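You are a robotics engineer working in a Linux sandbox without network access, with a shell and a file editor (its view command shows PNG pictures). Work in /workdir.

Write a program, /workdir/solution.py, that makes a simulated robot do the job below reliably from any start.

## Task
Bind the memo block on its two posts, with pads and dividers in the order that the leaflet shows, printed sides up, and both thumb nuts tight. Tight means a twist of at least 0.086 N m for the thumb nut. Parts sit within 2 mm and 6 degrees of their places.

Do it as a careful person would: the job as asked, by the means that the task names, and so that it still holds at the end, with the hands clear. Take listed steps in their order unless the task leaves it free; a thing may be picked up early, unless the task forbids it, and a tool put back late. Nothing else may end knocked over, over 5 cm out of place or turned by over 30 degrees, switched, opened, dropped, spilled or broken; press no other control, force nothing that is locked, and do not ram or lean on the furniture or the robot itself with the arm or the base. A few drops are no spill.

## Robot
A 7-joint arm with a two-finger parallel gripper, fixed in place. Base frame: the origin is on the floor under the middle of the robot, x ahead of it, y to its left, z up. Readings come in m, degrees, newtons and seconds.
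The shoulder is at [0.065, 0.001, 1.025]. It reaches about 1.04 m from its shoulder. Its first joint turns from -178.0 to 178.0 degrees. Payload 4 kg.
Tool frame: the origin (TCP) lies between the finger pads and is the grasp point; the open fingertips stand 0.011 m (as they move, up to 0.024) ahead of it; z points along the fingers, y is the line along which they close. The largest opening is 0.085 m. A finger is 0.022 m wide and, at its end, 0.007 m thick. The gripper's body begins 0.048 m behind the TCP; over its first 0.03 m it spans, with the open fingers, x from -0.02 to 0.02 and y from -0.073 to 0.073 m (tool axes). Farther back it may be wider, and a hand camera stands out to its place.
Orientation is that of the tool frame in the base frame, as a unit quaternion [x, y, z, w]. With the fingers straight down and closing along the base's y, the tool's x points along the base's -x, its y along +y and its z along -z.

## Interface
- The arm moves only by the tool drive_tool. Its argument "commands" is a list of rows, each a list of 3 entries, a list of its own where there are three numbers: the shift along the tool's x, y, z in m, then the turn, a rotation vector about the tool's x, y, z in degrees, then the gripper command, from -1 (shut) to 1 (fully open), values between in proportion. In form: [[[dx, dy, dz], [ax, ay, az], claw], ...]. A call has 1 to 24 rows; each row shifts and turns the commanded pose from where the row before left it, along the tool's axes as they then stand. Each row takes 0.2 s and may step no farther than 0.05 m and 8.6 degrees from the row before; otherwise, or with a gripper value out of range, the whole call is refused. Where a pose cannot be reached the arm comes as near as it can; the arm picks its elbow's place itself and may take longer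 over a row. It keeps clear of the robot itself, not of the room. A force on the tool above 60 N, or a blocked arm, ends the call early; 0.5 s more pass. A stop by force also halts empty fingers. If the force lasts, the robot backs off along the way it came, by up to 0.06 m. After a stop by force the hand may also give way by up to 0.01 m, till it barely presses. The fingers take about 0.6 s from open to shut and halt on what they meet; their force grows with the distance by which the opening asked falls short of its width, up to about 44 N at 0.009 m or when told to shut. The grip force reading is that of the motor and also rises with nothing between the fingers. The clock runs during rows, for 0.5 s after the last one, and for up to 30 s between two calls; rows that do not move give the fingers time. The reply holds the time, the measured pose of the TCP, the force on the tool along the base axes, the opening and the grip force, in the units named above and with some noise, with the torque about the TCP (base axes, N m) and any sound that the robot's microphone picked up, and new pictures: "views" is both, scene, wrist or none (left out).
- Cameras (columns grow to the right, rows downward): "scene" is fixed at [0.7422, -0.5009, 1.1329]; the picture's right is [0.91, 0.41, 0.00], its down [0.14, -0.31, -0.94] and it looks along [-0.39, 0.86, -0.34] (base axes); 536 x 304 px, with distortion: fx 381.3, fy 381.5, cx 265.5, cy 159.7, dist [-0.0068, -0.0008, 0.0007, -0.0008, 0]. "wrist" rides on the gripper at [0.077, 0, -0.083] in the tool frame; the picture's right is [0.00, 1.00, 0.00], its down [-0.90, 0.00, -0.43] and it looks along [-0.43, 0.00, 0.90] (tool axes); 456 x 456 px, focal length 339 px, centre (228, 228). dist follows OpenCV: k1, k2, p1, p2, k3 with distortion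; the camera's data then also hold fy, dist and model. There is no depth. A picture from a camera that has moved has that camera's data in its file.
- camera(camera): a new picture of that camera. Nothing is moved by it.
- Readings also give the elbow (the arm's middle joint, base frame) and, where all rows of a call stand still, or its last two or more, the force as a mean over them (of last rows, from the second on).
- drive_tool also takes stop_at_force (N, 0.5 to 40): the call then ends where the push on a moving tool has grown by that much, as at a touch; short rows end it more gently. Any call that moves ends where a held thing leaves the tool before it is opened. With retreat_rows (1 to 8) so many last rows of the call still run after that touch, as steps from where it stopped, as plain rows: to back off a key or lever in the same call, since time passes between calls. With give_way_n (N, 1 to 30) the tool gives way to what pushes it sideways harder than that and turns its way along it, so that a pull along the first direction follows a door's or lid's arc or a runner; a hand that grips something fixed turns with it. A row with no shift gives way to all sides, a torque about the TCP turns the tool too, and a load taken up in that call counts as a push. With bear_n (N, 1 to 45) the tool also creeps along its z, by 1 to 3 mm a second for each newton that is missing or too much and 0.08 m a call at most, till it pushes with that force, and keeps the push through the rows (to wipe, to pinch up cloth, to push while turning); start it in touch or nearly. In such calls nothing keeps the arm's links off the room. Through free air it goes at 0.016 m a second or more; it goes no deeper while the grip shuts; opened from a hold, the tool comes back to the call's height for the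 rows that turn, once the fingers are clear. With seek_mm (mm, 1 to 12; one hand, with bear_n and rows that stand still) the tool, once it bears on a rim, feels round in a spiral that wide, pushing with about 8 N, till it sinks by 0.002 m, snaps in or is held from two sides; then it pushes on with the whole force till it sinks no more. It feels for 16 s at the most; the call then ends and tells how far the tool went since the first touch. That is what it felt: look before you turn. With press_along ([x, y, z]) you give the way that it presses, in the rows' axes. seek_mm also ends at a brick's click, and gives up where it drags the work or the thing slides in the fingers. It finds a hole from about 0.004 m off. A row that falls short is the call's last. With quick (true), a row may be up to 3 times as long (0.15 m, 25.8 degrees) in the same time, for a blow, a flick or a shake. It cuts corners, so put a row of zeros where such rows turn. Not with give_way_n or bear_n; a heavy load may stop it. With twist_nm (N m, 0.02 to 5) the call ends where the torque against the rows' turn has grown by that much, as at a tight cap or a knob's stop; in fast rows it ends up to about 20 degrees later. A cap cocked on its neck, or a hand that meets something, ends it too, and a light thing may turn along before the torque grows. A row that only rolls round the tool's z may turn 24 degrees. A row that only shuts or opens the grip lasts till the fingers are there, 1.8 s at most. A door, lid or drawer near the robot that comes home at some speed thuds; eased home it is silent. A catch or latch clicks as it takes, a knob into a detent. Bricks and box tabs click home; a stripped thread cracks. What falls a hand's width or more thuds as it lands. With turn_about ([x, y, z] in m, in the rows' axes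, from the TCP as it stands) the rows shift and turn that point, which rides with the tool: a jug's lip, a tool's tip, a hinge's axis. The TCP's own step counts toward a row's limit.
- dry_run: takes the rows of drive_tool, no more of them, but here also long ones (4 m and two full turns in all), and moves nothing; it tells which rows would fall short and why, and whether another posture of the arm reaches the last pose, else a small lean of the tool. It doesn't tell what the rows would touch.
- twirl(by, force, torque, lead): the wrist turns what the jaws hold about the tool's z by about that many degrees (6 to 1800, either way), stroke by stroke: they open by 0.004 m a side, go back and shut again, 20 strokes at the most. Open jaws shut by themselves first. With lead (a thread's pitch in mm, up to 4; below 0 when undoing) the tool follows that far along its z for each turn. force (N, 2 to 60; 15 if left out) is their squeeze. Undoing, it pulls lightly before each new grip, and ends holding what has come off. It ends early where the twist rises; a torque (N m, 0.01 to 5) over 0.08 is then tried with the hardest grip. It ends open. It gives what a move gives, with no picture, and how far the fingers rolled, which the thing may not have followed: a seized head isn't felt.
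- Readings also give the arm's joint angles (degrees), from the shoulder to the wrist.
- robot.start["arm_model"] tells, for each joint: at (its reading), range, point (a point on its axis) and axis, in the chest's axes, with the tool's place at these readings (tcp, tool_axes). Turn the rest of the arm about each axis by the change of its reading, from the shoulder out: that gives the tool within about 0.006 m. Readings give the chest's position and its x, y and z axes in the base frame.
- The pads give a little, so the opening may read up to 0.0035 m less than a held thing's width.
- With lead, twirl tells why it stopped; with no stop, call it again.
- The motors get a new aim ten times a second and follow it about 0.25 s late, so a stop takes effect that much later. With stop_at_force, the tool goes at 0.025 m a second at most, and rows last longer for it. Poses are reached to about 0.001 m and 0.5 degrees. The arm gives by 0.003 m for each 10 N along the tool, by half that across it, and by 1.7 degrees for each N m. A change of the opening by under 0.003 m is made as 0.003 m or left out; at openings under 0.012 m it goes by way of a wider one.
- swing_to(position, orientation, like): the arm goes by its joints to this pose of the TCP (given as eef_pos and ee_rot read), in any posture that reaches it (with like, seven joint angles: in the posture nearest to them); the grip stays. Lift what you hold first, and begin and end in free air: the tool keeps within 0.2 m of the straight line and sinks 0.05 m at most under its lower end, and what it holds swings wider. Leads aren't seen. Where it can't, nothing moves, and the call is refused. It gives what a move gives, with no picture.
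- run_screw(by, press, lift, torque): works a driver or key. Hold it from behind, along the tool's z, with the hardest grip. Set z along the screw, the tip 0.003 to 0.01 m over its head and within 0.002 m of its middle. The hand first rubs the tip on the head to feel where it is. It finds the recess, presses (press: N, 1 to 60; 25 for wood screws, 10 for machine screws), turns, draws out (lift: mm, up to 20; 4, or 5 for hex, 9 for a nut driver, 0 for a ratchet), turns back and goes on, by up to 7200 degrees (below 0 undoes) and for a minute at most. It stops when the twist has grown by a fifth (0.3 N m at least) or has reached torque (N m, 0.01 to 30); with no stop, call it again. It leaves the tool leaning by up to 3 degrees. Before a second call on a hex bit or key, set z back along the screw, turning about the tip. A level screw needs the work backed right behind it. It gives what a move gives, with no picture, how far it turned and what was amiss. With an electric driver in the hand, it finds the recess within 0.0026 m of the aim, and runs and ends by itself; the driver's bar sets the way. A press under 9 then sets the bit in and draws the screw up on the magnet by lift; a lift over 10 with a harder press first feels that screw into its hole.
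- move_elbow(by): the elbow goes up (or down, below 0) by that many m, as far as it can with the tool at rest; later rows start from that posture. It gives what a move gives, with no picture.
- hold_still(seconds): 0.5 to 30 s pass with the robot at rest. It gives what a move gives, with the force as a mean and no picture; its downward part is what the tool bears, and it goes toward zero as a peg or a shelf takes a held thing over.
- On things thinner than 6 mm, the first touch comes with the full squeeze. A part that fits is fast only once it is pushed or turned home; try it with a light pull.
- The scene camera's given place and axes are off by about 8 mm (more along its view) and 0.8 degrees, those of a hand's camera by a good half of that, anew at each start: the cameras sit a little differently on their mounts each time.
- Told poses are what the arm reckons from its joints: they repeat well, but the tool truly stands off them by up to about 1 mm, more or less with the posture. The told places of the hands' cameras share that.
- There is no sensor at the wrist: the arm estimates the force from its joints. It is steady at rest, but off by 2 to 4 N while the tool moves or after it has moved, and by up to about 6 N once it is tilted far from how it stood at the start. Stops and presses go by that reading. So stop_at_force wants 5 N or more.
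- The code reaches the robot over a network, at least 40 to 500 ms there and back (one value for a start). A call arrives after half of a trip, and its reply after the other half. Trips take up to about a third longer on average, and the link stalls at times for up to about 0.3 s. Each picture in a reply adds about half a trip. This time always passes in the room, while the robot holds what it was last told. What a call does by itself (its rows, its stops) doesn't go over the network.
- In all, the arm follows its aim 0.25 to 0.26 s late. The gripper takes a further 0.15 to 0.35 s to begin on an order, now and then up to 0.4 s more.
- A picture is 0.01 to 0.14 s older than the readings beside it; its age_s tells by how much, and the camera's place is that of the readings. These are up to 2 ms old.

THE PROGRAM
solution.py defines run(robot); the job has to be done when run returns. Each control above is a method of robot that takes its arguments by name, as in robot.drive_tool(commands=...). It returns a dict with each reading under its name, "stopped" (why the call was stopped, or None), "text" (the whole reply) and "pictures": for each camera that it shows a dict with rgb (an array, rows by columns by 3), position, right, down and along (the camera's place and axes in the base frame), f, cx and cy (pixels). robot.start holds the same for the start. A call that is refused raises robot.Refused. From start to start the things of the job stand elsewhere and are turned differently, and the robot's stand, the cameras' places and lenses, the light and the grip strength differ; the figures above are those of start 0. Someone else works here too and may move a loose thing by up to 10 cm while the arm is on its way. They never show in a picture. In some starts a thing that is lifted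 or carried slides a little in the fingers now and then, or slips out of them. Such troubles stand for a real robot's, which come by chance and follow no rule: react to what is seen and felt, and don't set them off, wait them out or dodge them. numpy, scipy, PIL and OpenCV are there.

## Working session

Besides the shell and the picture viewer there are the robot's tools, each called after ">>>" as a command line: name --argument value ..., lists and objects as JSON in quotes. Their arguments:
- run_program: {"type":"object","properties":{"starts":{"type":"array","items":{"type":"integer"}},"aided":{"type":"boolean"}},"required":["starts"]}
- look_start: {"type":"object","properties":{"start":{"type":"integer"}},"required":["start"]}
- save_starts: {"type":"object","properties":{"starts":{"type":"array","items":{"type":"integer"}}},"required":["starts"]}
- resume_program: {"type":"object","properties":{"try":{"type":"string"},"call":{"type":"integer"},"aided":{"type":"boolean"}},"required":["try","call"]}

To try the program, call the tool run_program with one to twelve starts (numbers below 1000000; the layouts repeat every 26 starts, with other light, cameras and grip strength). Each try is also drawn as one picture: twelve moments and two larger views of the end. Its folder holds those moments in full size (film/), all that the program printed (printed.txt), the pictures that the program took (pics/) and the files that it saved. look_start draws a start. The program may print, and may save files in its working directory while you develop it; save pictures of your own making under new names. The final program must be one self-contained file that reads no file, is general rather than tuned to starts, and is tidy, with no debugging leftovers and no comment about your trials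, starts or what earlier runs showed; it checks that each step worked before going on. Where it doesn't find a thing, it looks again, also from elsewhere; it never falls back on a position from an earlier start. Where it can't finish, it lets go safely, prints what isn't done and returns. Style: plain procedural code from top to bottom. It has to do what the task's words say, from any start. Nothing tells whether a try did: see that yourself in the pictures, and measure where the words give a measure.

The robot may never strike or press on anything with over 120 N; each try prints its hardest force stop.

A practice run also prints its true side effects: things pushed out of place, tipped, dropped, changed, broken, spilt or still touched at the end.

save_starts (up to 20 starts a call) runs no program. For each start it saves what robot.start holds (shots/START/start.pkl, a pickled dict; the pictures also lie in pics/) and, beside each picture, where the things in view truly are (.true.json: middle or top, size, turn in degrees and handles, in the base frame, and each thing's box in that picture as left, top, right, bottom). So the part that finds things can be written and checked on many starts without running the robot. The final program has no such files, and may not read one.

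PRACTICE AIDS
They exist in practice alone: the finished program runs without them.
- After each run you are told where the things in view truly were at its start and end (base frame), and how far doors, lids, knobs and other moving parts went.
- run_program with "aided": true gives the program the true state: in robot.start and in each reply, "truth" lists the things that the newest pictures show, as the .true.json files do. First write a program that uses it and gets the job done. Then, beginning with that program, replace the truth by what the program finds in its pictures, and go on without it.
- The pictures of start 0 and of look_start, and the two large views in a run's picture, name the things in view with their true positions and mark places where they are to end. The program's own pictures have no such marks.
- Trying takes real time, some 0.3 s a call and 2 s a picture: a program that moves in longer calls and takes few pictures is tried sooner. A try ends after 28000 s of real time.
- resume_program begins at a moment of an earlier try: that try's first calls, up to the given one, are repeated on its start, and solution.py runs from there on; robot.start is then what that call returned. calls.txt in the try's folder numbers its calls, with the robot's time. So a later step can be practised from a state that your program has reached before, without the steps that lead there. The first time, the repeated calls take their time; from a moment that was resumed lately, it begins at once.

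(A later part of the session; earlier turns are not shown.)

```bash
cd /workdir && cat src/a_head.py src/b_things.py src/c_geom.py src/d_arm.py src/e_cam.py
```

```text
"""Binds the memo block: stacks its parts on the two posts and tightens both thumb nuts."""
from types import SimpleNamespace as Record

import cv2
import numpy as np
from scipy.optimize import least_squares, linear_sum_assignment
from scipy.spatial.transform import Rotation

MM = 0.001
UP = np.array([0.0, 0.0, 1.0])
TABLE_Z = 0.74

# The arm and its hand, in the tool's axes where they belong to the tool.
SHOULDER = np.array([0.06, 0.0, 1.025])
UPPER_ARM, FOREARM, WRIST_TO_TCP = 0.4208, 0.3143, 0.3095
WRIST_RANGE = (0.285, 0.722)
MAX_ROLL, MIN_BEND = 160.0, 7.0
FULL_GAP = 0.085
TIP_BY_GAP = np.array([[0, 12, 25, 42, 51, 55, 68, 85], [23.9, 24.0, 23.7, 22.2, 20.8, 20.1, 16.8, 10.8]]) * MM
FINGERTIP_EDGES = np.array([[(-6, 0, 0), (6, 0, 0)], [(9.5, 0.5, -1.2), (9.5, 3, -1.2)], [(-11, 0, -7), (-11, 0, -20)]]) * MM
CAMERA_AT = np.array([0.077, 0.0, -0.0833])
CAMERA_AXES = Rotation.from_euler('xyz', [-25.48, 0, 90], degrees=True).as_matrix()


# How things are handled.
OPEN_BY = 0.01
SQUEEZE_BY = 0.0065
HOVER, CARRY_HEIGHT = 0.006, 0.024
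TOPPLE = 112.0
NUT_TWIST = 0.17
THREAD_LEAD, FULL_TURNS = 0.8, 5.7

# Colours from shade to full light, as log(red / green), log(blue / green) and log(green), less those of the table.
COLOURS = {
    'table': [(0.07, -0.13, -1.5), (0.02, -0.04, -0.6), (0.0, 0.0, -0.1), (0.0, 0.0, 0.3)],
    'grey': [(0.22, 0.1, -2.2), (0.17, 0.17, -1.1), (0.15, 0.19, -0.6), (0.15, 0.2, -0.2)],
    'white': [(0.22, 0.07, -0.5), (0.18, 0.12, 0.1), (0.17, 0.15, 0.4), (0.17, 0.15, 0.7)],
    'wood': [(0.45, -0.08, -1.9), (0.42, -0.05, -1.2), (0.38, -0.02, -0.8), (0.33, 0.02, -0.55)],
    'blue': [(0.06, 0.25, -1.3), (0.0, 0.31, -0.8), (-0.04, 0.35, -0.1), (-0.04, 0.31, 0.45)],
    'green': [(0.03, -0.29, -1.2), (-0.01, -0.21, -0.6), (-0.04, -0.15, 0.0), (-0.03, -0.11, 0.5)],
    'yellow': [(0.38, -0.63, -1.1), (0.33, -0.54, -0.5), (0.24, -0.41, 0.2), (0.16, -0.24, 0.5)],
    'orange': [(0.63, -0.4, -1.3), (0.54, -0.3, -0.6), (0.4, -0.21, 0.1), (0.24, -0.13, 0.4)],
    'pink': [(0.6, 0.16, -1.3), (0.54, 0.23, -0.6), (0.43, 0.27, 0.1), (0.3, 0.26, 0.35)],
    'purple': [(0.55, 0.6, -1.8), (0.49, 0.63, -1.2), (0.43, 0.67, -0.6), (0.41, 0.65, 0.0)],
    'teal': [(-0.5, 0.0, -1.5), (-0.53, 0.05, -0.9), (-0.59, 0.14, -0.1), (-0.55, 0.14, 0.3)],
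    'red': [(1.28, 0.02, -2.4), (1.2, 0.05, -1.8), (1.06, 0.15, -1.2), (0.99, 0.18, -0.4)],
    'cream': [(0.33, -0.1, -1.0), (0.28, -0.06, -0.4), (0.22, 0.02, 0.1), (0.17, 0.07, 0.55)],
    'brass': [(0.45, -0.8, -1.9), (0.42, -0.72, -0.9), (0.34, -0.55, 0.05), (0.17, -0.1, 0.5)],
}
LABELS = list(COLOURS) + ['glare']
BRASSY = ('brass', 'yellow', 'glare')
PALE = ('white', 'cream', 'wood', 'grey', 'glare')
PADS = ('blue', 'green', 'yellow', 'orange', 'pink')
TAB_MIDDLES = {'white': -0.042, 'red': -0.014, 'teal': 0.014, 'purple': 0.042}
POST_X, POST_Y, POST_TOP = 0.036, 0.019, 0.0405
HOLE_Y = 0.017
BASE_HEIGHT, BOARD_HEIGHT, RAIL_HEIGHT = 0.026, 0.006, 0.007
RAILS = [(x, y) for x in (-0.123, -0.027, 0.027, 0.123) for y in (-0.092, 0.0, 0.092)]
PINS = [(-0.105, -0.092), (-0.045, -0.092), (0.045, 0.092), (0.105, 0.092)]
SHEET_COLOURS = [LABELS.index(c) for c in (*PADS, *TAB_MIDDLES, 'cream', 'brass')]

# How far a fit may move a thing, along and about its own axes.
FREE = (0.02, 0.02, 0.02, 0.4, 0.4, 0.4)
NEARLY_LEVEL = (0.02, 0.02, 0.0005, 0.006, 0.006, 0.4)
LEVEL = (0.02, 0.02, 0.00003, 0.0002, 0.0002, 0.4)
UNCALIBRATED = (0.02, 0.02, 0.02, 0.003, 0.003, 0.1)
UPRIGHT = (0.02, 0.02, 0.02, 0.0002, 0.0002, 0.0002)
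IN_FINGERS = (0.02, 0.001, 0.02, 0.002, 0.4, 0.01)
FIXED = (1e-7,) * 6

# ---------------------------------------------------------------- geometry

def unit(v):
    return v / np.maximum(np.linalg.norm(v, axis=-1, keepdims=True), 1e-12)


def wrap(degrees):
    return (degrees + 180.0) % 360.0 - 180.0


def turn(axis, degrees):
    return Rotation.from_euler(axis, degrees, degrees=True).as_matrix()


def pose(position, axes=np.eye(3)):
    T = np.eye(4)
    T[:3, :3], T[:3, 3] = axes, position
    return T


def inverse(T):
    return pose(-T[:3, :3].T @ T[:3, 3], T[:3, :3].T)


def apply(T, points):
    return np.asarray(points) @ T[:3, :3].T + T[:3, 3]


def shifted(T, by):
    return pose(T[:3, 3] + by, T[:3, :3])


def nudged(T, step):
    """The pose moved by a shift and a rotation vector, both in its own axes."""
    return T @ pose(step[:3], Rotation.from_rotvec(step[3:]).as_matrix())


def heading(v):
    return np.degrees(np.arctan2(v[1], v[0]))


def toward(degrees):
    return np.array([np.cos(np.radians(degrees)), np.sin(np.radians(degrees)), 0.0])


def bearing(point):
    return heading(point - SHOULDER)


def angle_between(a, b):
    return np.degrees(np.arccos(np.clip(unit(a) @ unit(b), -1, 1)))


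def fingers_down(yaw, lean=0.0):
    """Tool axes with the camera toward yaw; a lean takes the wrist away from the camera's side."""
    return turn('z', yaw) @ np.diag([1.0, -1.0, -1.0]) @ turn('y', lean)


def yaw_of(T):
    """Where the tool's x would point if the tool were stood upright the shortest way."""
    return heading((T[0, 0] - T[1, 1], T[1, 0] + T[0, 1]))


def wrist_of(T):
    return T[:3, 3] - WRIST_TO_TCP * T[:3, 2]


def roll_of(T):
    """How far the camera is turned from pointing away from the robot: about the last joint's angle."""
    return wrap(yaw_of(T) - bearing(wrist_of(T)))


def bend_of(T):
    """How far the hand points below the line of the forearm, with the elbow up. Near zero the wrist flips."""
    arm = wrist_of(T) - SHOULDER
    span = np.linalg.norm(arm)
    forearm = np.arcsin(arm[2] / span) - np.arccos(np.clip((FOREARM ** 2 + span ** 2 - UPPER_ARM ** 2) / (2 * FOREARM * span), -1, 1))
    return np.degrees(forearm - np.arctan2(T[2, 2], T[:3, 2] @ toward(heading(arm))))


def reachable(T, leeway=0.0):
    span = np.linalg.norm(wrist_of(T) - SHOULDER)
    return (WRIST_RANGE[0] - leeway < span < WRIST_RANGE[1] + leeway and abs(roll_of(T)) < MAX_ROLL + 500 * leeway
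            and bend_of(T) > MIN_BEND - 500 * leeway)


def tip_ahead(gap):
    return np.interp(gap, *TIP_BY_GAP)



# ---------------------------------------------------------------- moving the arm

def tool_pose(reading):
    return pose(reading['eef_pos'], Rotation.from_quat(reading['ee_rot']).as_matrix())


def note(job, reading, aim=None):
    """Keeps a reply, and the pose that the arm is now commanded to: the aim, or else the measured one."""
    job.reading, job.tool = reading, shifted(tool_pose(reading), job.bias)
    job.aim = job.tool if aim is None else aim


def off_aim(job):
    off = inverse(job.aim) @ job.tool
    return max(np.linalg.norm(off[:3, 3]), 0.1 * Rotation.from_matrix(off[:3, :3]).magnitude())


def drive(job, path, **options):
    """One call with a row for each pose. A stop leaves the arm commanded to where it is."""
    rows, claw = [], float(np.clip(2 * job.gap / FULL_GAP - 1, -1, 1))
    for before, T in zip([job.aim, *path], path):
        step = inverse(before) @ T
        rows.append([step[:3, 3].tolist(), Rotation.from_matrix(step[:3, :3]).as_rotvec(degrees=True).tolist(), claw])
    reading = job.robot.drive_tool(commands=rows, **{'views': 'none', **options})
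    note(job, reading, None if reading['stopped'] else path[-1])
    return not reading['stopped']


def between(A, B, step=0.04):
    """Poses along the straight line from A to B. The tool keeps its lean and turns the way that its last joint allows."""
    yaw, end_yaw = yaw_of(A), yaw_of(B)
    swing = roll_of(B) - roll_of(A) + wrap(bearing(wrist_of(B)) - bearing(wrist_of(A)))
    lean = turn('z', -yaw) @ A[:3, :3]
    change = Rotation.from_matrix(turn('z', -end_yaw) @ B[:3, :3] @ lean.T).as_rotvec()
    rotation = abs(swing) + np.degrees(np.linalg.norm(change))
    count = int(max(1, np.ceil(np.linalg.norm(B[:3, 3] - A[:3, 3]) / step), np.ceil(rotation / 8.0)))
    return [pose(A[:3, 3] + k * (B[:3, 3] - A[:3, 3]), turn('z', yaw + k * swing) @ Rotation.from_rotvec(k * change).as_matrix() @ lean)
            for k in np.arange(1, count + 1) / count]


def through(start, *goals, step=0.04):
    path = [start]
    for goal in goals:
        path += between(path[-1], goal, step)
    return path[1:]


def follow(job, path, gap=None, **options):
    """Drives through the poses. Tells whether the arm got to the last one unhindered."""
    job.gap = job.gap if gap is None else gap
    for first in range(0, len(path), 24):
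        if not drive(job, path[first:first + 24], **options):
            return False
        if off_aim(job) > 2 * MM and not drive(job, [job.aim] * 2):
            return False
        if off_aim(job) > 5 * MM:
            job.aim = job.tool
            return False
    return True


def move(job, *goals, gap=None, step=0.04, **options):
    return follow(job, through(job.aim, *goals, step=step), gap, **options)


def set_gap(job, gap):
    follow(job, [job.aim] * 3, gap)


def feel(job, shift, force=6.0):
    """Goes slowly by this shift, or till the hand touches something. Tells how far short it has stopped."""
    goal = job.tool[:3, 3] + shift
    move(job, shifted(job.aim, shift), step=0.004, stop_at_force=force)
    return unit(shift) @ (goal - job.tool[:3, 3])


def settle_at(job, goal):
    """Moves to the goal and makes up for what the joints' friction leaves over."""
    move(job, goal, step=0.02)
    for _ in range(4):
        drive(job, [job.aim])
        miss = inverse(job.tool) @ goal
        turned = Rotation.from_matrix(miss[:3, :3])
        if not 0.5 * MM < max(np.linalg.norm(miss[:3, 3]), 0.06 * turned.magnitude()) < 6 * MM:
            break
        move(job, nudged(job.aim, 0.6 * np.r_[miss[:3, 3], turned.as_rotvec()]))


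def ease_down(job, goal, spots, depth):
    """Sinks to this depth under the goal in short steps, and steers these spots of the tool along their plumb lines.
    Tells how far down the tool has come when it is there or is held up."""
    lag = job.tool[2, 3] - job.aim[2, 3]
    for count in range(36):
        now, sunk = apply(job.tool, spots), goal[2, 3] - job.tool[2, 3]
        if sunk > depth - 0.5 * MM or job.tool[2, 3] - job.aim[2, 3] - lag > 2.2 * MM:
            break
        miss, middle, line = (apply(goal, spots) - now) * (1, 1, 0), now.mean(axis=0), now[-1] - now[0]
        twist = np.degrees(np.cross(line, miss[-1] - miss[0])[2] / max(line @ line, MM ** 2))
        astray = np.linalg.norm(miss, axis=1).max() > 0.45 * MM and HOVER - 0.0025 < sunk < HOVER + 0.001 and count < 24
        step = 0.45 * miss.mean(axis=0) - (0.1 if astray else 1.0) * MM * UP
        if not drive(job, [pose(middle + step, turn('z', 0.45 * twist)) @ pose(-middle) @ job.aim]):
            break
    return goal[2, 3] - job.tool[2, 3]


def swing(job, goal):
    """Goes by the joints to a pose in free air, with the elbow up, or else straight there."""
    like = [float(angle) for angle in (bearing(wrist_of(goal)), 10, 0, 90, 0, 70, roll_of(goal))]
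    try:
        note(job, job.robot.swing_to(position=goal[:3, 3].tolist(), orientation=Rotation.from_matrix(goal[:3, :3]).as_quat().tolist(),
                                     like=like), goal)
    except job.robot.Refused:
        move(job, goal)


def holding(job):
    """Whether the fingers are still shut on the thing that was picked up."""
    return job.held is not None and -4 * MM < job.reading['finger_gap'] - 2 * job.held.half[1] < 0.02 and job.reading['grip_force'] > 4


# ---------------------------------------------------------------- pictures

def make_view(picture, gap):
    """A picture with the told place of its camera and a mask of what the fingers leave free."""
    axes = Rotation.from_matrix(np.c_[picture['right'], picture['down'], picture['along']]).as_matrix()
    told = pose(picture['position'], axes)
    view = Record(rgb=np.asarray(picture['rgb'], np.float32), told=told, camera=told, f=picture['f'],
                  centre=np.array([picture['cx'], picture['cy']]) - 0.5)
    view.tool = told @ inverse(pose(CAMERA_AT, CAMERA_AXES))
    view.gap = gap
    return view


def project(view, points):
    local = apply(inverse(view.camera), points)
    return view.centre + view.f * local[..., :2] / np.maximum(local[..., 2:], 0.005)


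def rays(camera, view, pixels):
    return unit(np.c_[(pixels - view.centre) / view.f, np.ones(len(pixels))] @ camera[:3, :3].T)


def sample(image, pixels):
    """The image's values at the pixels, which form an array of rows by columns by 2; zero outside."""
    return cv2.remap(image, pixels.astype(np.float32), None, cv2.INTER_LINEAR)


def crossing(pair, mount):
    """For spots that two views share: by how much their rays miss each other, and where they cross."""
    A, B = nudged(pair.a.told, mount), nudged(pair.b.told, mount)
    ray_a, ray_b = rays(A, pair.a, pair.at_a), rays(B, pair.b, pair.at_b)
    normal, baseline = np.cross(ray_a, ray_b), B[:3, 3] - A[:3, 3]
    size = np.linalg.norm(normal, axis=1) + 1e-9
    depth = np.sum(np.cross(baseline, ray_b) * normal, axis=1) / size ** 2
    return normal @ baseline / size, A[:3, 3] + depth[:, None] * ray_a


def shared_spots(views):
    """Matches small features between all pairs of views."""
    sift = cv2.SIFT_create(contrastThreshold=0.015)
    spots, pairs = [], []
    for view in views:
        grey = cv2.cvtColor(view.rgb.astype(np.uint8), cv2.COLOR_RGB2GRAY)
        points, looks = sift.detectAndCompute(grey, cv2.erode(clear_of(view, ()), np.ones((15, 15))).astype(np.uint8))
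        at = np.array([point.pt for point in points]) - 0.25
        for other, other_at, other_looks in spots:
            found = [m for m, second in cv2.BFMatcher().knnMatch(looks, other_looks, 2) if m.distance < 0.7 * second.distance]
            pair = Record(a=view, b=other, at_a=at[[m.queryIdx for m in found]], at_b=other_at[[m.trainIdx for m in found]])
            miss, places = crossing(pair, np.zeros(6))
            good = (abs(miss) < 0.02) & (abs(places[:, 2] - TABLE_Z - 0.13) < 0.17)
            good &= np.linalg.norm(places - view.told[:3, 3], axis=1) > 0.12
            pair.at_a, pair.at_b = pair.at_a[good], pair.at_b[good]
            pairs.append(pair)
        spots.append((view, at, looks))
    return [pair for pair in pairs if len(pair.at_a) > 3]


def find_fingertips(views):
    """The two open fingertips in the camera's told axes, and the rays along which the views show them."""
    view, shifts = views[0], grid((20, 20), 0.2)[..., :2].reshape(201, 201, 2)
    edges = np.mean([np.linalg.norm(np.gradient(v.rgb, axis=(0, 1)), axis=(0, 3)) ** 0.5 for v in views], axis=0)
    outline = np.vstack([np.linspace(start, end, 8) for start, end in FINGERTIP_EDGES])
    tips, seen = [], []
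    for side in (-1, 1):
        points = apply(view.tool, (outline + (0, view.gap / 2, tip_ahead(view.gap))) * (1, side, 1))
        score = sum(sample(edges, pixel + shifts) for pixel in project(view, points))
        tips.append(points.mean(axis=0))
        seen.append(project(view, tips[-1]) + shifts.reshape(-1, 2)[np.argmax(score)])
    return apply(inverse(view.told), tips), rays(np.eye(4), view, np.array(seen))


def fit_mount(views, pairs, level_pairs=(), level=0.0):
    """How the hand camera sits off its told place, as a shift and a turn in its own axes.
    The shared spots tell the turn, and with that the fingertips tell the shift. Spots of level pairs lie at that height."""
    def mount_with(turned):
        across = [np.eye(3) - np.outer(ray, ray) for ray in Rotation.from_rotvec(turned).apply(sights)]
        return np.r_[np.linalg.solve(sum(across), across[0] @ tips[0] + across[1] @ tips[1]), turned]

    def misses(turned):
        mount = mount_with(turned)
        heights = [crossing(pair, mount)[1][:, 2] - level for pair in level_pairs]
        apart = [crossing(pair, mount)[0] for pair in [*pairs, *level_pairs]]
        return np.concatenate(apart + heights + [turned / 40]) / MM

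    mount = np.zeros(6)
    for tolerance in (4.0, 1.0, 0.3):
        tips, sights = find_fingertips(views)
        mount = mount_with(least_squares(misses, mount[3:], loss='cauchy', f_scale=tolerance, x_scale=0.01).x)
        for view in views:
            view.camera = nudged(view.told, mount)
    return mount
```

```bash
cd /workdir && cat src/f_shapes.py src/g_see.py src/h_find.py
```

```text
# ---------------------------------------------------------------- the things of the job

def straight_rim(start, end, spacing):
    """Points along an edge that has the thing on its left, and their outward normals."""
    start, end = np.array([*start, 0.0]), np.array([*end, 0.0])
    count = max(2, int(np.linalg.norm(end - start) / spacing))
    points = start + np.linspace(0, 1, count + 2)[1:-1, None] * (end - start)
    return np.c_[points, np.tile(unit(np.cross(end - start, UP)), (count, 1))]


def round_rim(middle, radius, count, outward):
    spokes = np.array([toward(a) for a in np.arange(count) * 360 / count])
    return np.c_[np.array([*middle, 0.0]) + radius * spokes, spokes * outward]


def make_thing(name, colours, size, holes=(), bore=0.0031, tab=None):
    """A flat thing. Its pose is that of the middle of its top face; x is its length, and holes lie toward +y."""
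    x, y = size[0] / 2, size[1] / 2
    bulge = [] if tab is None else [(tab - 0.012, -y), (tab - 0.012, -y - 0.008), (tab + 0.012, -y - 0.008), (tab + 0.012, -y)]
    corners = [(-x, -y), *bulge, (x, -y), (x, y), (-x, y)]
    rim = [straight_rim(a, b, x / 20) for a, b in zip(corners, corners[1:] + corners[:1])]
    if name == 'nut':
        rim = [round_rim((0, 0), x - 0.5 * MM, 48, 1)]
    shades = PALE if name in ('white', 'cover', 'strip', 'nut', 'base') else ()
    return Record(name=name, colours=[LABELS.index(c) for c in colours], shades=[LABELS.index(c) for c in shades],
                  half=np.array([x, y]), thick=size[2], tab=tab, holes=np.array([(*h, 0.0) for h in holes]), rim=np.vstack(rim),
                  bores=np.vstack([np.zeros((0, 6))] + [round_rim(h, bore, 16, -1) for h in holes]),
                  pose=None, last_seen=None, upside_down=False, failed=[])


def make_parts():
    """The flat parts that go on the posts, by name."""
    holes = [(-POST_X, HOLE_Y), (POST_X, HOLE_Y)]
    parts = [make_thing(colour, [colour] + ['brass'] * (colour == 'yellow'), (0.12, 0.052, 0.004), holes) for colour in PADS]
    parts += [make_thing(colour, [colour], (0.12, 0.052, 0.002), holes, tab=tab) for colour, tab in TAB_MIDDLES.items()]
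    parts += [make_thing('cover', ['cream'], (0.12, 0.052, 0.0024), holes),
              make_thing('strip', BRASSY, (0.112, 0.014, 0.002), [(-POST_X, 0), (POST_X, 0)], bore=0.0033)]
    return {part.name: part for part in parts}


def make_nut():
    return make_thing('nut', (*BRASSY, 'cream', 'white', 'orange'), (0.022, 0.022, 0.013))


def turned_over(thing):
    """The same thing with its other face up, and so with its tab toward the other end."""
    return Record(**{**vars(thing), 'upside_down': not thing.upside_down, 'rim': thing.rim * (-1, 1, 1, -1, 1, 1),
                     'tab': thing.tab and -thing.tab})


def grid(half, spacing):
    """Points that fill a rectangle about the origin, as rows by columns by 3."""
    x, y = (np.linspace(-h, h, 2 * int(round(h / spacing)) + 1) for h in half)
    return np.dstack([*np.meshgrid(x, y), np.zeros((len(y), len(x)))])


def corners_of(low, high):
    return np.array([(x, y, z) for x in (low[0], high[0]) for y in (low[1], high[1]) for z in (low[2], high[2])])


def box_of(thing, T):
    below = thing.half + [0, 0.008 * (thing.tab is not None)]
    return apply(T, corners_of([*-below, -thing.thick], [*thing.half, 0]))


def finger_boxes(gap):
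    """The corners of the boxes that hold the fingers, in the tool's axes."""
    tip, inner = tip_ahead(gap), gap / 2
    boxes = [corners_of((-0.011, inner, tip - 0.038), (0.011, inner + 0.007, tip)),
             corners_of((-0.011, inner + 0.007, tip - 0.045), (0.011, inner + 0.018, tip - 0.014)),
             corners_of((-0.018, inner, tip - 0.075), (0.018, inner + 0.028, tip - 0.044))]
    return boxes + [box * [1, -1, 1] for box in boxes]


# ---------------------------------------------------------------- colours

def log_colours(view):
    levels = np.log(cv2.GaussianBlur(view.rgb, (0, 0), 0.7) + 6)
    return np.dstack([levels[..., 0] - levels[..., 1], levels[..., 2] - levels[..., 1], levels[..., 1]])


def table_colour(views):
    """The green of the table in this light: the commonest greenish colour of the views."""
    pixels = np.vstack([log_colours(view)[::4, ::4].reshape(-1, 3) for view in views])
    pixels = pixels[(pixels[:, 0] < -0.04) & (pixels[:, 1] < -0.04) & (pixels[:, 2] > 4.0)]
    colour = np.median(pixels, axis=0)
    return np.median(pixels[np.linalg.norm(pixels[:, :2] - colour[:2], axis=1) < 0.06], axis=0)


def label_view(view, table):
    """Gives each pixel its odds of showing each colour. Where the picture is overexposed, a colour may be washed out."""
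    red, blue, level = np.moveaxis(log_colours(view) - table.astype(np.float32), 2, 0)
    spread, (white_red, white_blue, _) = 0.036 + 0.02 * np.clip(-level, 0, 2), COLOURS['white'][2]
    over = np.sort(view.rgb - np.maximum(cv2.blur(view.rgb, (5, 5)).max(axis=(0, 1)), 225), axis=2)
    glare = np.clip((over[..., 1] + 12) / 8, 0, 1) * np.clip((view.rgb.min(axis=2) - 180) / 30, 0, 1)
    clipped, odds = np.clip((over[..., 2] + 16) / 8, 0, 1) * (1 - glare), []
    for name, shades in COLOURS.items():
        reds, blues, levels = np.array(shades).T
        own_red, own_blue = np.interp(level, levels, reds) - white_red, np.interp(level, levels, blues) - white_blue
        strength = ((red - white_red) * own_red + (blue - white_blue) * own_blue) / (own_red ** 2 + own_blue ** 2 + 1e-6)
        strength = np.clip(strength, 1 - 0.65 * clipped * (name in PADS), 1)
        off = np.hypot(red - white_red - strength * own_red, blue - white_blue - strength * own_blue)
        off = off / spread / (1 + 1.2 * np.hypot(reds[2] - 0.1, blues[2] - 0.05) * (name not in ('green', 'blue')))
        beyond = (level - np.clip(level, levels[0], levels[-1])) / 0.12
        odds.append(((1 + (off ** 2 + beyond ** 2) / 6) ** -4).astype(np.float32))
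    odds = np.array(odds) / (np.sum(odds, axis=0) + 0.004)
    view.odds = np.round(np.concatenate([odds, glare[None]]) * 255).astype(np.uint8)


def odds_of(view, colours):
    return np.minimum(view.odds[colours].sum(axis=0, dtype=np.float32) / 255, 1)


def clear_of(view, boxes):
    """A mask of the pixels that neither the fingers nor these boxes hide. With None for the boxes, nothing is hidden."""
    mask = np.ones(view.rgb.shape[:2], np.uint8)
    for box in [] if boxes is None else [*(apply(view.tool, b) for b in finger_boxes(view.gap)), *boxes]:
        depths = apply(inverse(view.camera), box)[:, 2] - 0.01
        cuts = [a + (b - a) * p / (p - q) for a, p in zip(box, depths) for b, q in zip(box, depths) if p > 0 > q]
        front = np.array([*box[depths > 0], *cuts])
        if len(front) > 2:
            cv2.fillConvexPoly(mask, cv2.convexHull(np.round(project(view, front)).astype(np.int32)), 0)
    return mask.astype(np.float32)


# ---------------------------------------------------------------- finding things in pictures

def mosaic(views, points, layers, hiders=()):
    """What the views show at these points: the mean of each layer (a picture made from a view), and where any view reaches."""
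    sums, weights = np.zeros((len(layers), *points.shape[:2]), np.float32), np.zeros(points.shape[:2], np.float32)
    for view in views:
        pixels = project(view, points)
        weight = sample(clear_of(view, hiders), pixels)
        for total, layer in zip(sums, layers):
            total += weight * sample(layer(view), pixels)
        weights += weight
    return (*(sums / np.maximum(weights, 1e-3)), weights > 0.5)


def stencils(thing, yaw, step, margin):
    """The thing's face and a band around it, as they lie at this yaw."""
    points = grid([np.ceil((np.hypot(*thing.half) + margin) / step) * step] * 2, step) @ turn('z', yaw)
    outside = (abs(points[..., :2]) - thing.half).max(axis=2)
    if thing.name == 'nut':
        outside = np.linalg.norm(points, axis=2) - thing.half[0]
    face, band = outside < -step / 4, (outside > step) & (outside < margin)
    return (face / face.sum()).astype(np.float32), (band / band.sum()).astype(np.float32)


def search(thing, points, face_score, band_score, yaws=None):
    """Slides the thing's outline over a mosaic of points; gives the best score and its pose."""
    step = points[0, 1, 0] - points[0, 0, 0]
    if yaws is None:
        yaws = [0] if thing.name == 'nut' else np.arange(0, 180, min(5, np.degrees(3 * step / thing.half[0])))
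    found = []
    for yaw in yaws:
        face, band = stencils(thing, yaw, step, max(0.009, 4 * step))
        score = (cv2.filter2D(face_score, -1, face, borderType=cv2.BORDER_CONSTANT)
                 + cv2.filter2D(band_score, -1, band, borderType=cv2.BORDER_CONSTANT))
        at = np.unravel_index(np.argmax(score), score.shape)
        found.append((float(score[at]), pose(points[at], turn('z', yaw))))
    return max(found, key=lambda entry: entry[0])


def edge_matches(thing, T, view, own, clear, reach, with_bores):
    """Looks across the thing's outline for the nearest edges at which its colour ends."""
    rim = np.vstack([thing.rim, thing.bores]) if with_bores else thing.rim
    points, normals = rim[:, :3].copy(), rim[:, 3:]
    side_shows = np.sum(normals * (apply(inverse(T), view.camera[:3, 3]) - points), axis=1) > 0
    top = project(view, apply(T, points))
    points[side_shows, 2] -= thing.thick * (thing.name not in ('nut', 'base'))
    pixels = project(view, apply(T, points))
    along = unit(project(view, apply(T, points + np.cross(UP, normals) * MM)) - pixels)
    across = along[:, ::-1] * [-1, 1]
    offsets = np.arange(-reach - 3, reach + 3.1, 0.5)
    lines = pixels[:, None] + offsets[:, None] * across[:, None]
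    colours = sum(sample(view.rgb, lines + k * along[:, None]) for k in (-1, 0, 1)) / 3
    slope = np.linalg.norm(colours[:, 2:] - colours[:, :-2], axis=2)
    slope = np.pad(slope, ((0, 0), (1, 1)), mode='edge')
    inside = sample(own, lines)
    inner, outer = (inside[:, :-12] + inside[:, 2:-10]) / 2, np.minimum(inside[:, 12:], inside[:, 10:-2])
    peak = (slope[:, 6:-6] >= slope[:, 5:-7]) & (slope[:, 6:-6] >= slope[:, 7:-5])
    score = peak * slope[:, 6:-6] * (0.1 + inner) * (1.25 - outer) / (1 + (offsets[6:-6] / reach) ** 2)
    rows, at = np.arange(len(points)), np.argmax(score, axis=1)
    before, middle, after = (slope[rows, at + 6 + k] for k in (-1, 0, 1))
    offset = offsets[at + 6] + 0.25 * (before - after) / np.minimum(before - 2 * middle + after, -1e-6)
    visible = sample(clear, lines[:, [0, len(offsets) // 2, -1]]).min(axis=1) > 0.99
    good = visible & (score[rows, at] > 3) & (inner[rows, at] > 0.2)
    side = np.abs(np.sum((pixels - top) * across, axis=1))
    weight = np.minimum(score[rows, at] / 12, 1) / (1 + np.minimum(side, 2))
    target = np.sum(pixels * across, axis=1) + offset
    return Record(view=view, points=points[good], across=across[good], target=target[good], weight=weight[good],
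                  visible=visible.sum())


def fit(thing, T, views, hiders=(), slack=FREE, first_miss=0.008, with_bores=True):
    """Moves a pose till the thing's outline lies on the edges in the views; slack is how far it may be off, in its own axes.
    Gives the pose and the share of the outline in sight that lies on edges."""
    looks = [(view, np.maximum(odds_of(view, thing.colours), 0.4 * odds_of(view, thing.shades)), clear_of(view, hiders)) for view in views]
    step, share = np.zeros(6), 0.0
    for miss in (first_miss, first_miss / 2, first_miss / 4, 0, 0):
        matches = []
        for view, own, clear in looks:
            reach = np.clip(round(miss * view.f / np.linalg.norm(view.camera[:3, 3] - T[:3, 3])), 2, 30)
            matches.append(edge_matches(thing, nudged(T, step), view, own, clear, reach, with_bores and miss < 0.003))

        def errors(step):
            moved = nudged(T, step)
            return [np.sum(project(m.view, apply(moved, m.points)) * m.across, axis=1) - m.target for m in matches]

        weights = np.concatenate([m.weight for m in matches])
        if len(weights) < 8:
            return T, 0.0
        for _ in range(4):
            error = np.concatenate(errors(step))
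            slopes = np.array([np.concatenate(errors(step + d)) - error for d in np.eye(6) * 1e-5]).T / 1e-5
            trust = weights ** 2 / (1 + (error / (0.5 + 250 * miss)) ** 2)
            prior = np.diag(1 / np.square(slack))
            step = step - np.linalg.solve(slopes.T @ (trust[:, None] * slopes) + prior, slopes.T @ (trust * error) + prior @ step)
        share = np.sum(abs(np.concatenate(errors(step))) < 1.2) / max(sum(m.visible for m in matches), len(thing.rim) / 3)
    return nudged(T, step), float(share)


def half_turned(T):
    return T @ pose(np.zeros(3), turn('z', 180))


def hole_evidence(thing, T, views, hiders=()):
    """How clearly the holes, and the tab if there is one, show where this pose has them."""
    spots = np.array([np.vstack([hole + round_rim((0, 0), radius, 12, 1)[:, :3] for radius in (0.001, 0.006)]) for hole in thing.holes])
    level, own, seen = mosaic(views, apply(T, spots), [lambda v: np.log(v.rgb.sum(axis=2) + 20),
                                                       lambda v: odds_of(v, thing.colours + thing.shades)], hiders)
    contrast = np.abs(np.median(level[:, 12:], axis=1) - level[:, :12].mean(axis=1)).clip(0, 0.4)
    evidence = np.sum(contrast * own[:, 12:].mean(axis=1) * seen.all(axis=1))
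    if thing.tab is not None:
        tab = grid((0.009, 0.002), 0.002) + [thing.tab, -thing.half[1] - 0.005, 0]
        evidence += 0.4 * mosaic(views, apply(T, tab), [lambda v: odds_of(v, thing.colours)], hiders)[0].mean()
    return evidence


def face_share(thing, T, views, colours, hiders=()):
    """The share of the thing's face in sight that has these colours."""
    shows, seen = mosaic(views, apply(T, grid(thing.half * 0.72, thing.half[1] / 5)), [lambda v: odds_of(v, colours)], hiders)
    return float(shows[seen].mean()) if seen.mean() > 0.3 else 0.0


def post_scores(view, tip, shifts, length, clear):
    """How well the outline of a post lies on edges in the view, for each shift from the pose of its tip."""
    away = heading(apply(inverse(tip), view.camera[:3, 3])) + 180
    spots = [(0.0017, 0, angle) for angle in range(0, 360, 45)] + [(0.0025, 0.001, away + angle) for angle in range(-80, 81, 10)]
    spots += [(0.0025, down, away + angle) for angle in (-90, 90) for down in np.linspace(0.001, length - 0.001, 10)]
    normals = np.array([toward(angle) for _, _, angle in spots])
    points = np.array([radius * toward(angle) - down * UP for radius, down, angle in spots])
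    along = unit(project(view, apply(tip, points + np.cross(UP, normals) * MM)) - project(view, apply(tip, points)))
    pixels, across = project(view, apply(tip, points + shifts.reshape(-1, 1, 3))), 0.7 * along[:, ::-1] * [-1, 1]
    slope = np.linalg.norm(sample(view.rgb, pixels + across) - sample(view.rgb, pixels - across), axis=2)
    return np.mean(np.sqrt(slope) * sample(clear, pixels), axis=1).reshape(shifts.shape[:2])
```

```bash
cd /workdir && cat src/i_scene.py
```

```text
# ---------------------------------------------------------------- the scene

def table_bearing(picture):
    """The direction of the green table, from the scene camera's picture."""
    view = make_view(picture, FULL_GAP)
    red, blue, level = np.moveaxis(log_colours(view), 2, 0)
    points = grid((0.9, 0.9), 0.01) + TABLE_Z * UP
    green = sample(((red < -0.06) & (blue < -0.06) & (level > 3.5)).astype(np.float32), project(view, points)) > 0.5
    spots = points[green & (abs(np.linalg.norm(points[..., :2], axis=2) - 0.6) < 0.3)]
    return np.percentile(heading((spots - SHOULDER).T), [4, 96]).mean()


def find_leaflet(job, views, pairs):
    """The leaflet is the leaning plane with the most spots on it."""
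    spots = np.vstack([places[abs(miss) < 1.5 * MM] for miss, places in (crossing(pair, job.mount) for pair in pairs)])
    spots = spots[spots[:, 2] > job.table_z + 0.04]
    if len(spots) < 15:
        return False
    threes = spots[np.random.default_rng(0).integers(len(spots), size=(400, 3))]
    normals = unit(np.cross(threes[:, 1] - threes[:, 0], threes[:, 2] - threes[:, 0]))
    on_plane = abs(np.einsum('kij,kj->ki', spots - threes[:, :1], normals)) < 3 * MM
    spots = spots[on_plane[np.argmax(on_plane.sum(axis=1) * (abs(abs(normals[:, 2]) - 0.5) < 0.3))]]
    normal = np.linalg.svd(spots - spots.mean(axis=0), full_matrices=False)[2][2]
    normal *= np.sign(normal[2])
    across = unit(np.cross(UP, normal))
    plane, points = pose(spots.mean(axis=0), np.c_[across, np.cross(normal, across), normal]), grid((0.4, 0.32), 0.004)
    paper, seen = mosaic(views, apply(plane, points), [lambda v: odds_of(v, job.leaflet.colours)])
    score, T = search(job.leaflet, points, (paper - 0.3) * seen, -paper, yaws=[0])
    job.leaflet.pose, share = fit(job.leaflet, plane @ T, views, first_miss=0.012)
    return score > 0.1 and share > 0.4


def read_order(job, view):
    """The pads and dividers in the order of the leaflet's steps 2 to 10, each of which draws its part above the rest."""
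    tints = log_colours(view)[..., :2].copy()
    paper = np.median(sample(tints, project(view, apply(job.leaflet.pose, grid((0.07, 0.006), 0.002) + [0.1, 0.135, 0]))), axis=(0, 1))
    drawn = []
    for cell in range(1, 10):
        patch = grid((0.02, 0.004), 0.001) + [0.0804 * (cell % 5 - 2) + 0.001, 0.081 - 0.0875 * (cell // 5), 0]
        drawn.append(np.median(sample(tints, project(view, apply(job.leaflet.pose, patch))), axis=(0, 1)) - paper)
    names = [*PADS, *TAB_MIDDLES]
    known = np.array([np.subtract(COLOURS[name][2], COLOURS['white'][2])[:2] for name in names])
    misfit = np.linalg.norm(np.array(drawn)[:, None] - known, axis=2)
    return [names[k] for k in linear_sum_assignment(misfit ** 2)[1]]


def map_table(job, views):
    """Finds the green table and the two boards on it, and lays a grid over it and its surroundings."""
    points = grid((0.7, 0.7), 0.004) + SHOULDER * [1, 1, 0] + 0.55 * toward(job.bearing) + job.table_z * UP
    layers = [lambda v, c=c: odds_of(v, c) for c in ([LABELS.index('table')], [LABELS.index('grey')], SHEET_COLOURS)]
    green, grey, other, seen = mosaic(views, points, layers, [leaflet_box(job)])
    patches = cv2.morphologyEx((green > 0.6).astype(np.uint8), cv2.MORPH_OPEN, np.ones((3, 3)))
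    count, numbers, stats, _ = cv2.connectedComponentsWithStats(patches)
    large = np.isin(numbers, [k for k in range(1, count) if stats[k, cv2.CC_STAT_AREA] > 300])
    spots, open_to_boards = [points[large]], seen & (cv2.distanceTransform((~large).astype(np.uint8), cv2.DIST_L2, 5) < 75)
    job.boards = []
    for _ in range(2):
        board = make_thing('board', ['grey'], (0.286, 0.264, BOARD_HEIGHT))
        score, T = search(board, points + BOARD_HEIGHT * UP, (1.5 * grey + other - 0.5) * open_to_boards, 0.3 * green - grey)
        ways = [fit(board, T @ pose(np.zeros(3), turn('z', yaw)), views, [leaflet_box(job)], LEVEL, 0.012) for yaw in (0, 90)]
        board.pose, share = max(ways, key=lambda entry: entry[1])
        if score > 0.3 and share > 0.25:
            job.boards.append(board)
            spots.append(box_of(board, board.pose))
            open_to_boards &= (abs(apply(inverse(board.pose), points)[..., :2]) > board.half).any(axis=2)
    outline = cv2.convexHull(np.vstack(spots)[:, :2].astype(np.float32))[:, 0]
    middle, half = (outline.max(axis=0) + outline.min(axis=0)) / 2, np.ptp(outline, axis=0) / 2 + 0.1
    job.points = grid(np.ceil(half / 0.002) * 0.002, 0.002) + [*middle, 0]
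    job.on_table = cv2.fillConvexPoly(np.zeros(job.points.shape[:2], np.uint8),
                                      ((outline - job.points[0, 0, :2]) / 0.002).astype(np.int32), 1)
    beside = cv2.distanceTransform(1 - job.on_table, cv2.DIST_L2, 5) < 50
    job.near_table = np.maximum(job.on_table, 0.4 * beside).astype(np.float32)


def stack_height(job):
    return sum(part.thick for part in job.stack)


def free_posts(job):
    return [x for x in (-POST_X, POST_X) if x not in job.nuts_on]


def leaflet_box(job):
    return apply(job.leaflet.pose, corners_of((-0.216, -0.156, -0.03), (0.216, 0.156, 0.004)))


def post_boxes(job):
    """Boxes around the posts and the nuts that are on them."""
    sizes = [(x, 0.014, 0.015) if x in job.nuts_on else (x, 0.0035, 0.001) for x in (-POST_X, POST_X)]
    return [apply(job.base.pose, corners_of((x - half, POST_Y - half, stack_height(job)), (x + half, POST_Y + half, POST_TOP + above)))
            for x, half, above in sizes]


def stack_boxes(job):
    box = corners_of((-0.062, -0.026, 0), (0.062, 0.03, stack_height(job) + MM))
    return post_boxes(job) + [apply(job.base.pose, box)] * bool(job.stack)


def scan(job, thing, views, height, hiders, near=None):
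    """Where on the table the views show the thing best, as a score and a level pose. Other parts may cover some of it."""
    points, allowed = job.points + height * UP, job.near_table
    if near is not None:
        allowed = allowed * (np.linalg.norm((points - near)[..., :2], axis=2) < 0.13 + thing.half[0])
    others = [c for c in SHEET_COLOURS if c not in thing.colours]
    own, other, seen = mosaic(views, points, [lambda v: odds_of(v, thing.colours), lambda v: odds_of(v, others)], hiders)
    spots = cv2.erode(((own > 0.5) & (allowed > 0)).astype(np.uint8), np.ones((2, 2)))
    if spots.sum() < 20:
        return 0.0, None
    left, top, width, length = cv2.boundingRect(spots)
    area = np.s_[max(top - 40, 0):top + length + 40, max(left - 40, 0):left + width + 40]
    face = (1.5 * own + 0.65 * other - 0.5) * seen * allowed
    return search(thing, points[area], face[area], -2 * (own * job.near_table)[area])


def right_way_round(thing, T, views, hiders):
    """The pose or its half turn, whichever has the holes where they show."""
    if not len(thing.holes):
        return T
    return max((T, half_turned(T)), key=lambda way: hole_evidence(thing, way, views, hiders))


def settle_pose(thing, T, views, hiders, slack):
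    """Fits a thing from a rough pose."""
    T = fit(thing, T, views, hiders, slack, 0.004 if thing.name == 'nut' else 0.008, with_bores=False)[0]
    return fit(thing, right_way_round(thing, T, views, hiders), views, hiders, slack, 0.004)


def laid_flat(job, thing, T, views, hiders):
    """A thing that seems to lie about flat on the table, a board or its rails lies exactly so."""
    levels = job.table_z + np.array([0, BOARD_HEIGHT, BOARD_HEIGHT + RAIL_HEIGHT]) + thing.thick
    level = levels[np.argmin(abs(levels - T[2, 3]))]
    if angle_between(T[:3, 2], UP) > 3 or abs(max(T[2, 3], levels[0]) - level) > 1.5 * MM:
        return T
    sight = T[:3, 3] - views[-1].camera[:3, 3]
    flat = pose(T[:3, 3] + sight * (level - T[2, 3]) / sight[2], turn('z', heading(T[:3, 0])))
    flat, share = fit(thing, flat, views, hiders, LEVEL, 0.003)
    return flat if T[2, 3] < levels[0] or share > fit(thing, T, views, hiders, FIXED, 0)[1] - 0.05 else T


def in_sight(thing, T, views, hiders=()):
    """The share of the thing's face that the views reach."""
    return mosaic(views, apply(T, grid(thing.half, thing.half[1] / 4)), [], hiders)[0].mean()


def look_alikes(job, thing):
    """Boxes around the leaflet and the other things that share a colour with this one."""
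    rivals = {'strip': ('yellow', 'cover', 'white', 'nut'), 'nut': ('yellow', 'orange', 'cover', 'white', 'strip', 'nut')}
    boxes = [box_of(other, other.pose) for other in job.loose
             if other is not thing and other.pose is not None and other.name in rivals.get(thing.name, ())]
    return [leaflet_box(job)] + [box + 0.003 * unit(box - box.mean(axis=0)) for box in boxes]


def slack_for(thing, slack):
    """The narrow strip shows too little of its roll for a fit to go by, and a nut too little of its tilt."""
    return {'strip': (*slack[:3], 0.002, *slack[4:]), 'nut': UPRIGHT}.get(thing.name, slack)


def refresh(job, views):
    """Brings the poses of the loose things up to date. One that isn't where the views should show it has no pose."""
    for thing in job.loose:
        old, hidden, is_nut = thing.pose, look_alikes(job, thing), thing.name == 'nut'
        if old is not None and old[2, 3] > job.table_z + BASE_HEIGHT + 0.002 and over_base(job, old):
            hidden += post_boxes(job)
        elif thing.shades:
            hidden += [box_of(job.base, job.base.pose)] + stack_boxes(job)
        score, T = scan(job, thing, views, job.table_z + 0.014 if old is None else old[2, 3], hidden, None if old is None else old[:3, 3])
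        expected = old is not None and in_sight(thing, old, views, hidden) > (0.98 if is_nut else 0.6)
        if score < (0.4 if is_nut else 0.12 if expected or old is None else 0.55):
            thing.pose = None if expected else old
            continue
        seen = in_sight(thing, T, views, hidden)
        plain = face_share(thing, T, views, thing.colours, hidden) * seen > (0.45 if thing.name == 'cover' else 0.65)
        starts = [T] + [old] * bool(old is not None and np.linalg.norm(old[:2, 3] - T[:2, 3]) < 0.02)
        if seen < (0.98 if is_nut else 0.75) and (is_nut or len(starts) > 1):
            continue
        fits = [settle_pose(thing, start, views, hidden, slack_for(thing, FREE if plain else NEARLY_LEVEL)) for start in starts]
        T, thing.share = max(fits, key=lambda entry: entry[1])
        if not is_nut or thing.share > 0.5 and T[2, 3] > job.table_z + 0.004:
            thing.pose, thing.last_seen = laid_flat(job, thing, T, views, hidden), T[:3, 3]


def over_base(job, T):
    return np.linalg.norm((T - job.base.pose)[:2, 3]) < 0.12


def top_of_block(job):
    """The topmost sheet of the stack, or else the base, and its place in the base's axes."""
    sheets = [part for part in job.stack if part.name != 'strip']
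    return (sheets[-1], pose((0, POST_Y - HOLE_Y, sum(part.thick for part in sheets)))) if sheets else (job.base, np.eye(4))


def find_base(job, views, hiders=()):
    """Looks for the base in the views: by the topmost sheet on it, or else by its own outline and its posts."""
    hiders, (top, place) = [leaflet_box(job), *hiders], top_of_block(job)
    hiders += [box_of(board, board.pose) for board in job.boards if top is job.base]
    score, T = scan(job, top, views, job.table_z + BASE_HEIGHT + place[2, 3], hiders)
    if score < 0.3:
        return False
    T, share = settle_pose(top, T, views, hiders, LEVEL)
    posts = np.array([[(x, POST_Y, z) for z in np.linspace(0.015, POST_TOP, 12)] for x in (-POST_X, POST_X)])
    brass = [lambda view: odds_of(view, [LABELS.index(c) for c in ('brass', 'yellow', 'orange')])]
    if not job.stack:
        T = max((T, half_turned(T)), key=lambda way: mosaic(views, apply(way, posts), brass, hiders)[0].mean())
    job.base.pose = T @ inverse(place) if share > 0.4 else job.base.pose
    return share > 0.4


def refit_base(job, view, hiders):
    """Tells whether the block stands about where it was thought to, and if so makes its pose exact by the free posts."""
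    top, place = top_of_block(job)
    T, share = fit(top, job.base.pose @ place, [view], [*hiders, *post_boxes(job)], LEVEL, 0.004, with_bores=False)
    rough, shifts, clear = T @ inverse(place), grid((0.002, 0.002), 0.0001), clear_of(view, hiders)
    if share < 0.5:
        rough, share = fit(job.base, job.base.pose, [view], [*hiders, *stack_boxes(job)], LEVEL, 0.004)
    if share < 0.5 or np.linalg.norm(box_of(job.base, rough) - box_of(job.base, job.base.pose), axis=1).max() > 0.006:
        return False
    tips = [rough @ pose((x, POST_Y, POST_TOP)) for x in free_posts(job)]
    scores = [post_scores(view, tip, shifts, min(POST_TOP - stack_height(job), 0.02), clear) - np.sum((shifts / 0.003) ** 2, axis=2) for tip in tips]
    column = np.argmax(sum(score.max(axis=0) for score in scores))
    found = [shifts[np.argmax(score[:, column]), column] for score in scores]
    twist = (found[-1][1] - found[0][1]) / (2 * POST_X)
    job.base.pose = rough @ pose(np.mean(found, axis=0) + (POST_Y * twist, 0, 0), turn('z', np.degrees(twist)))
    return True
```

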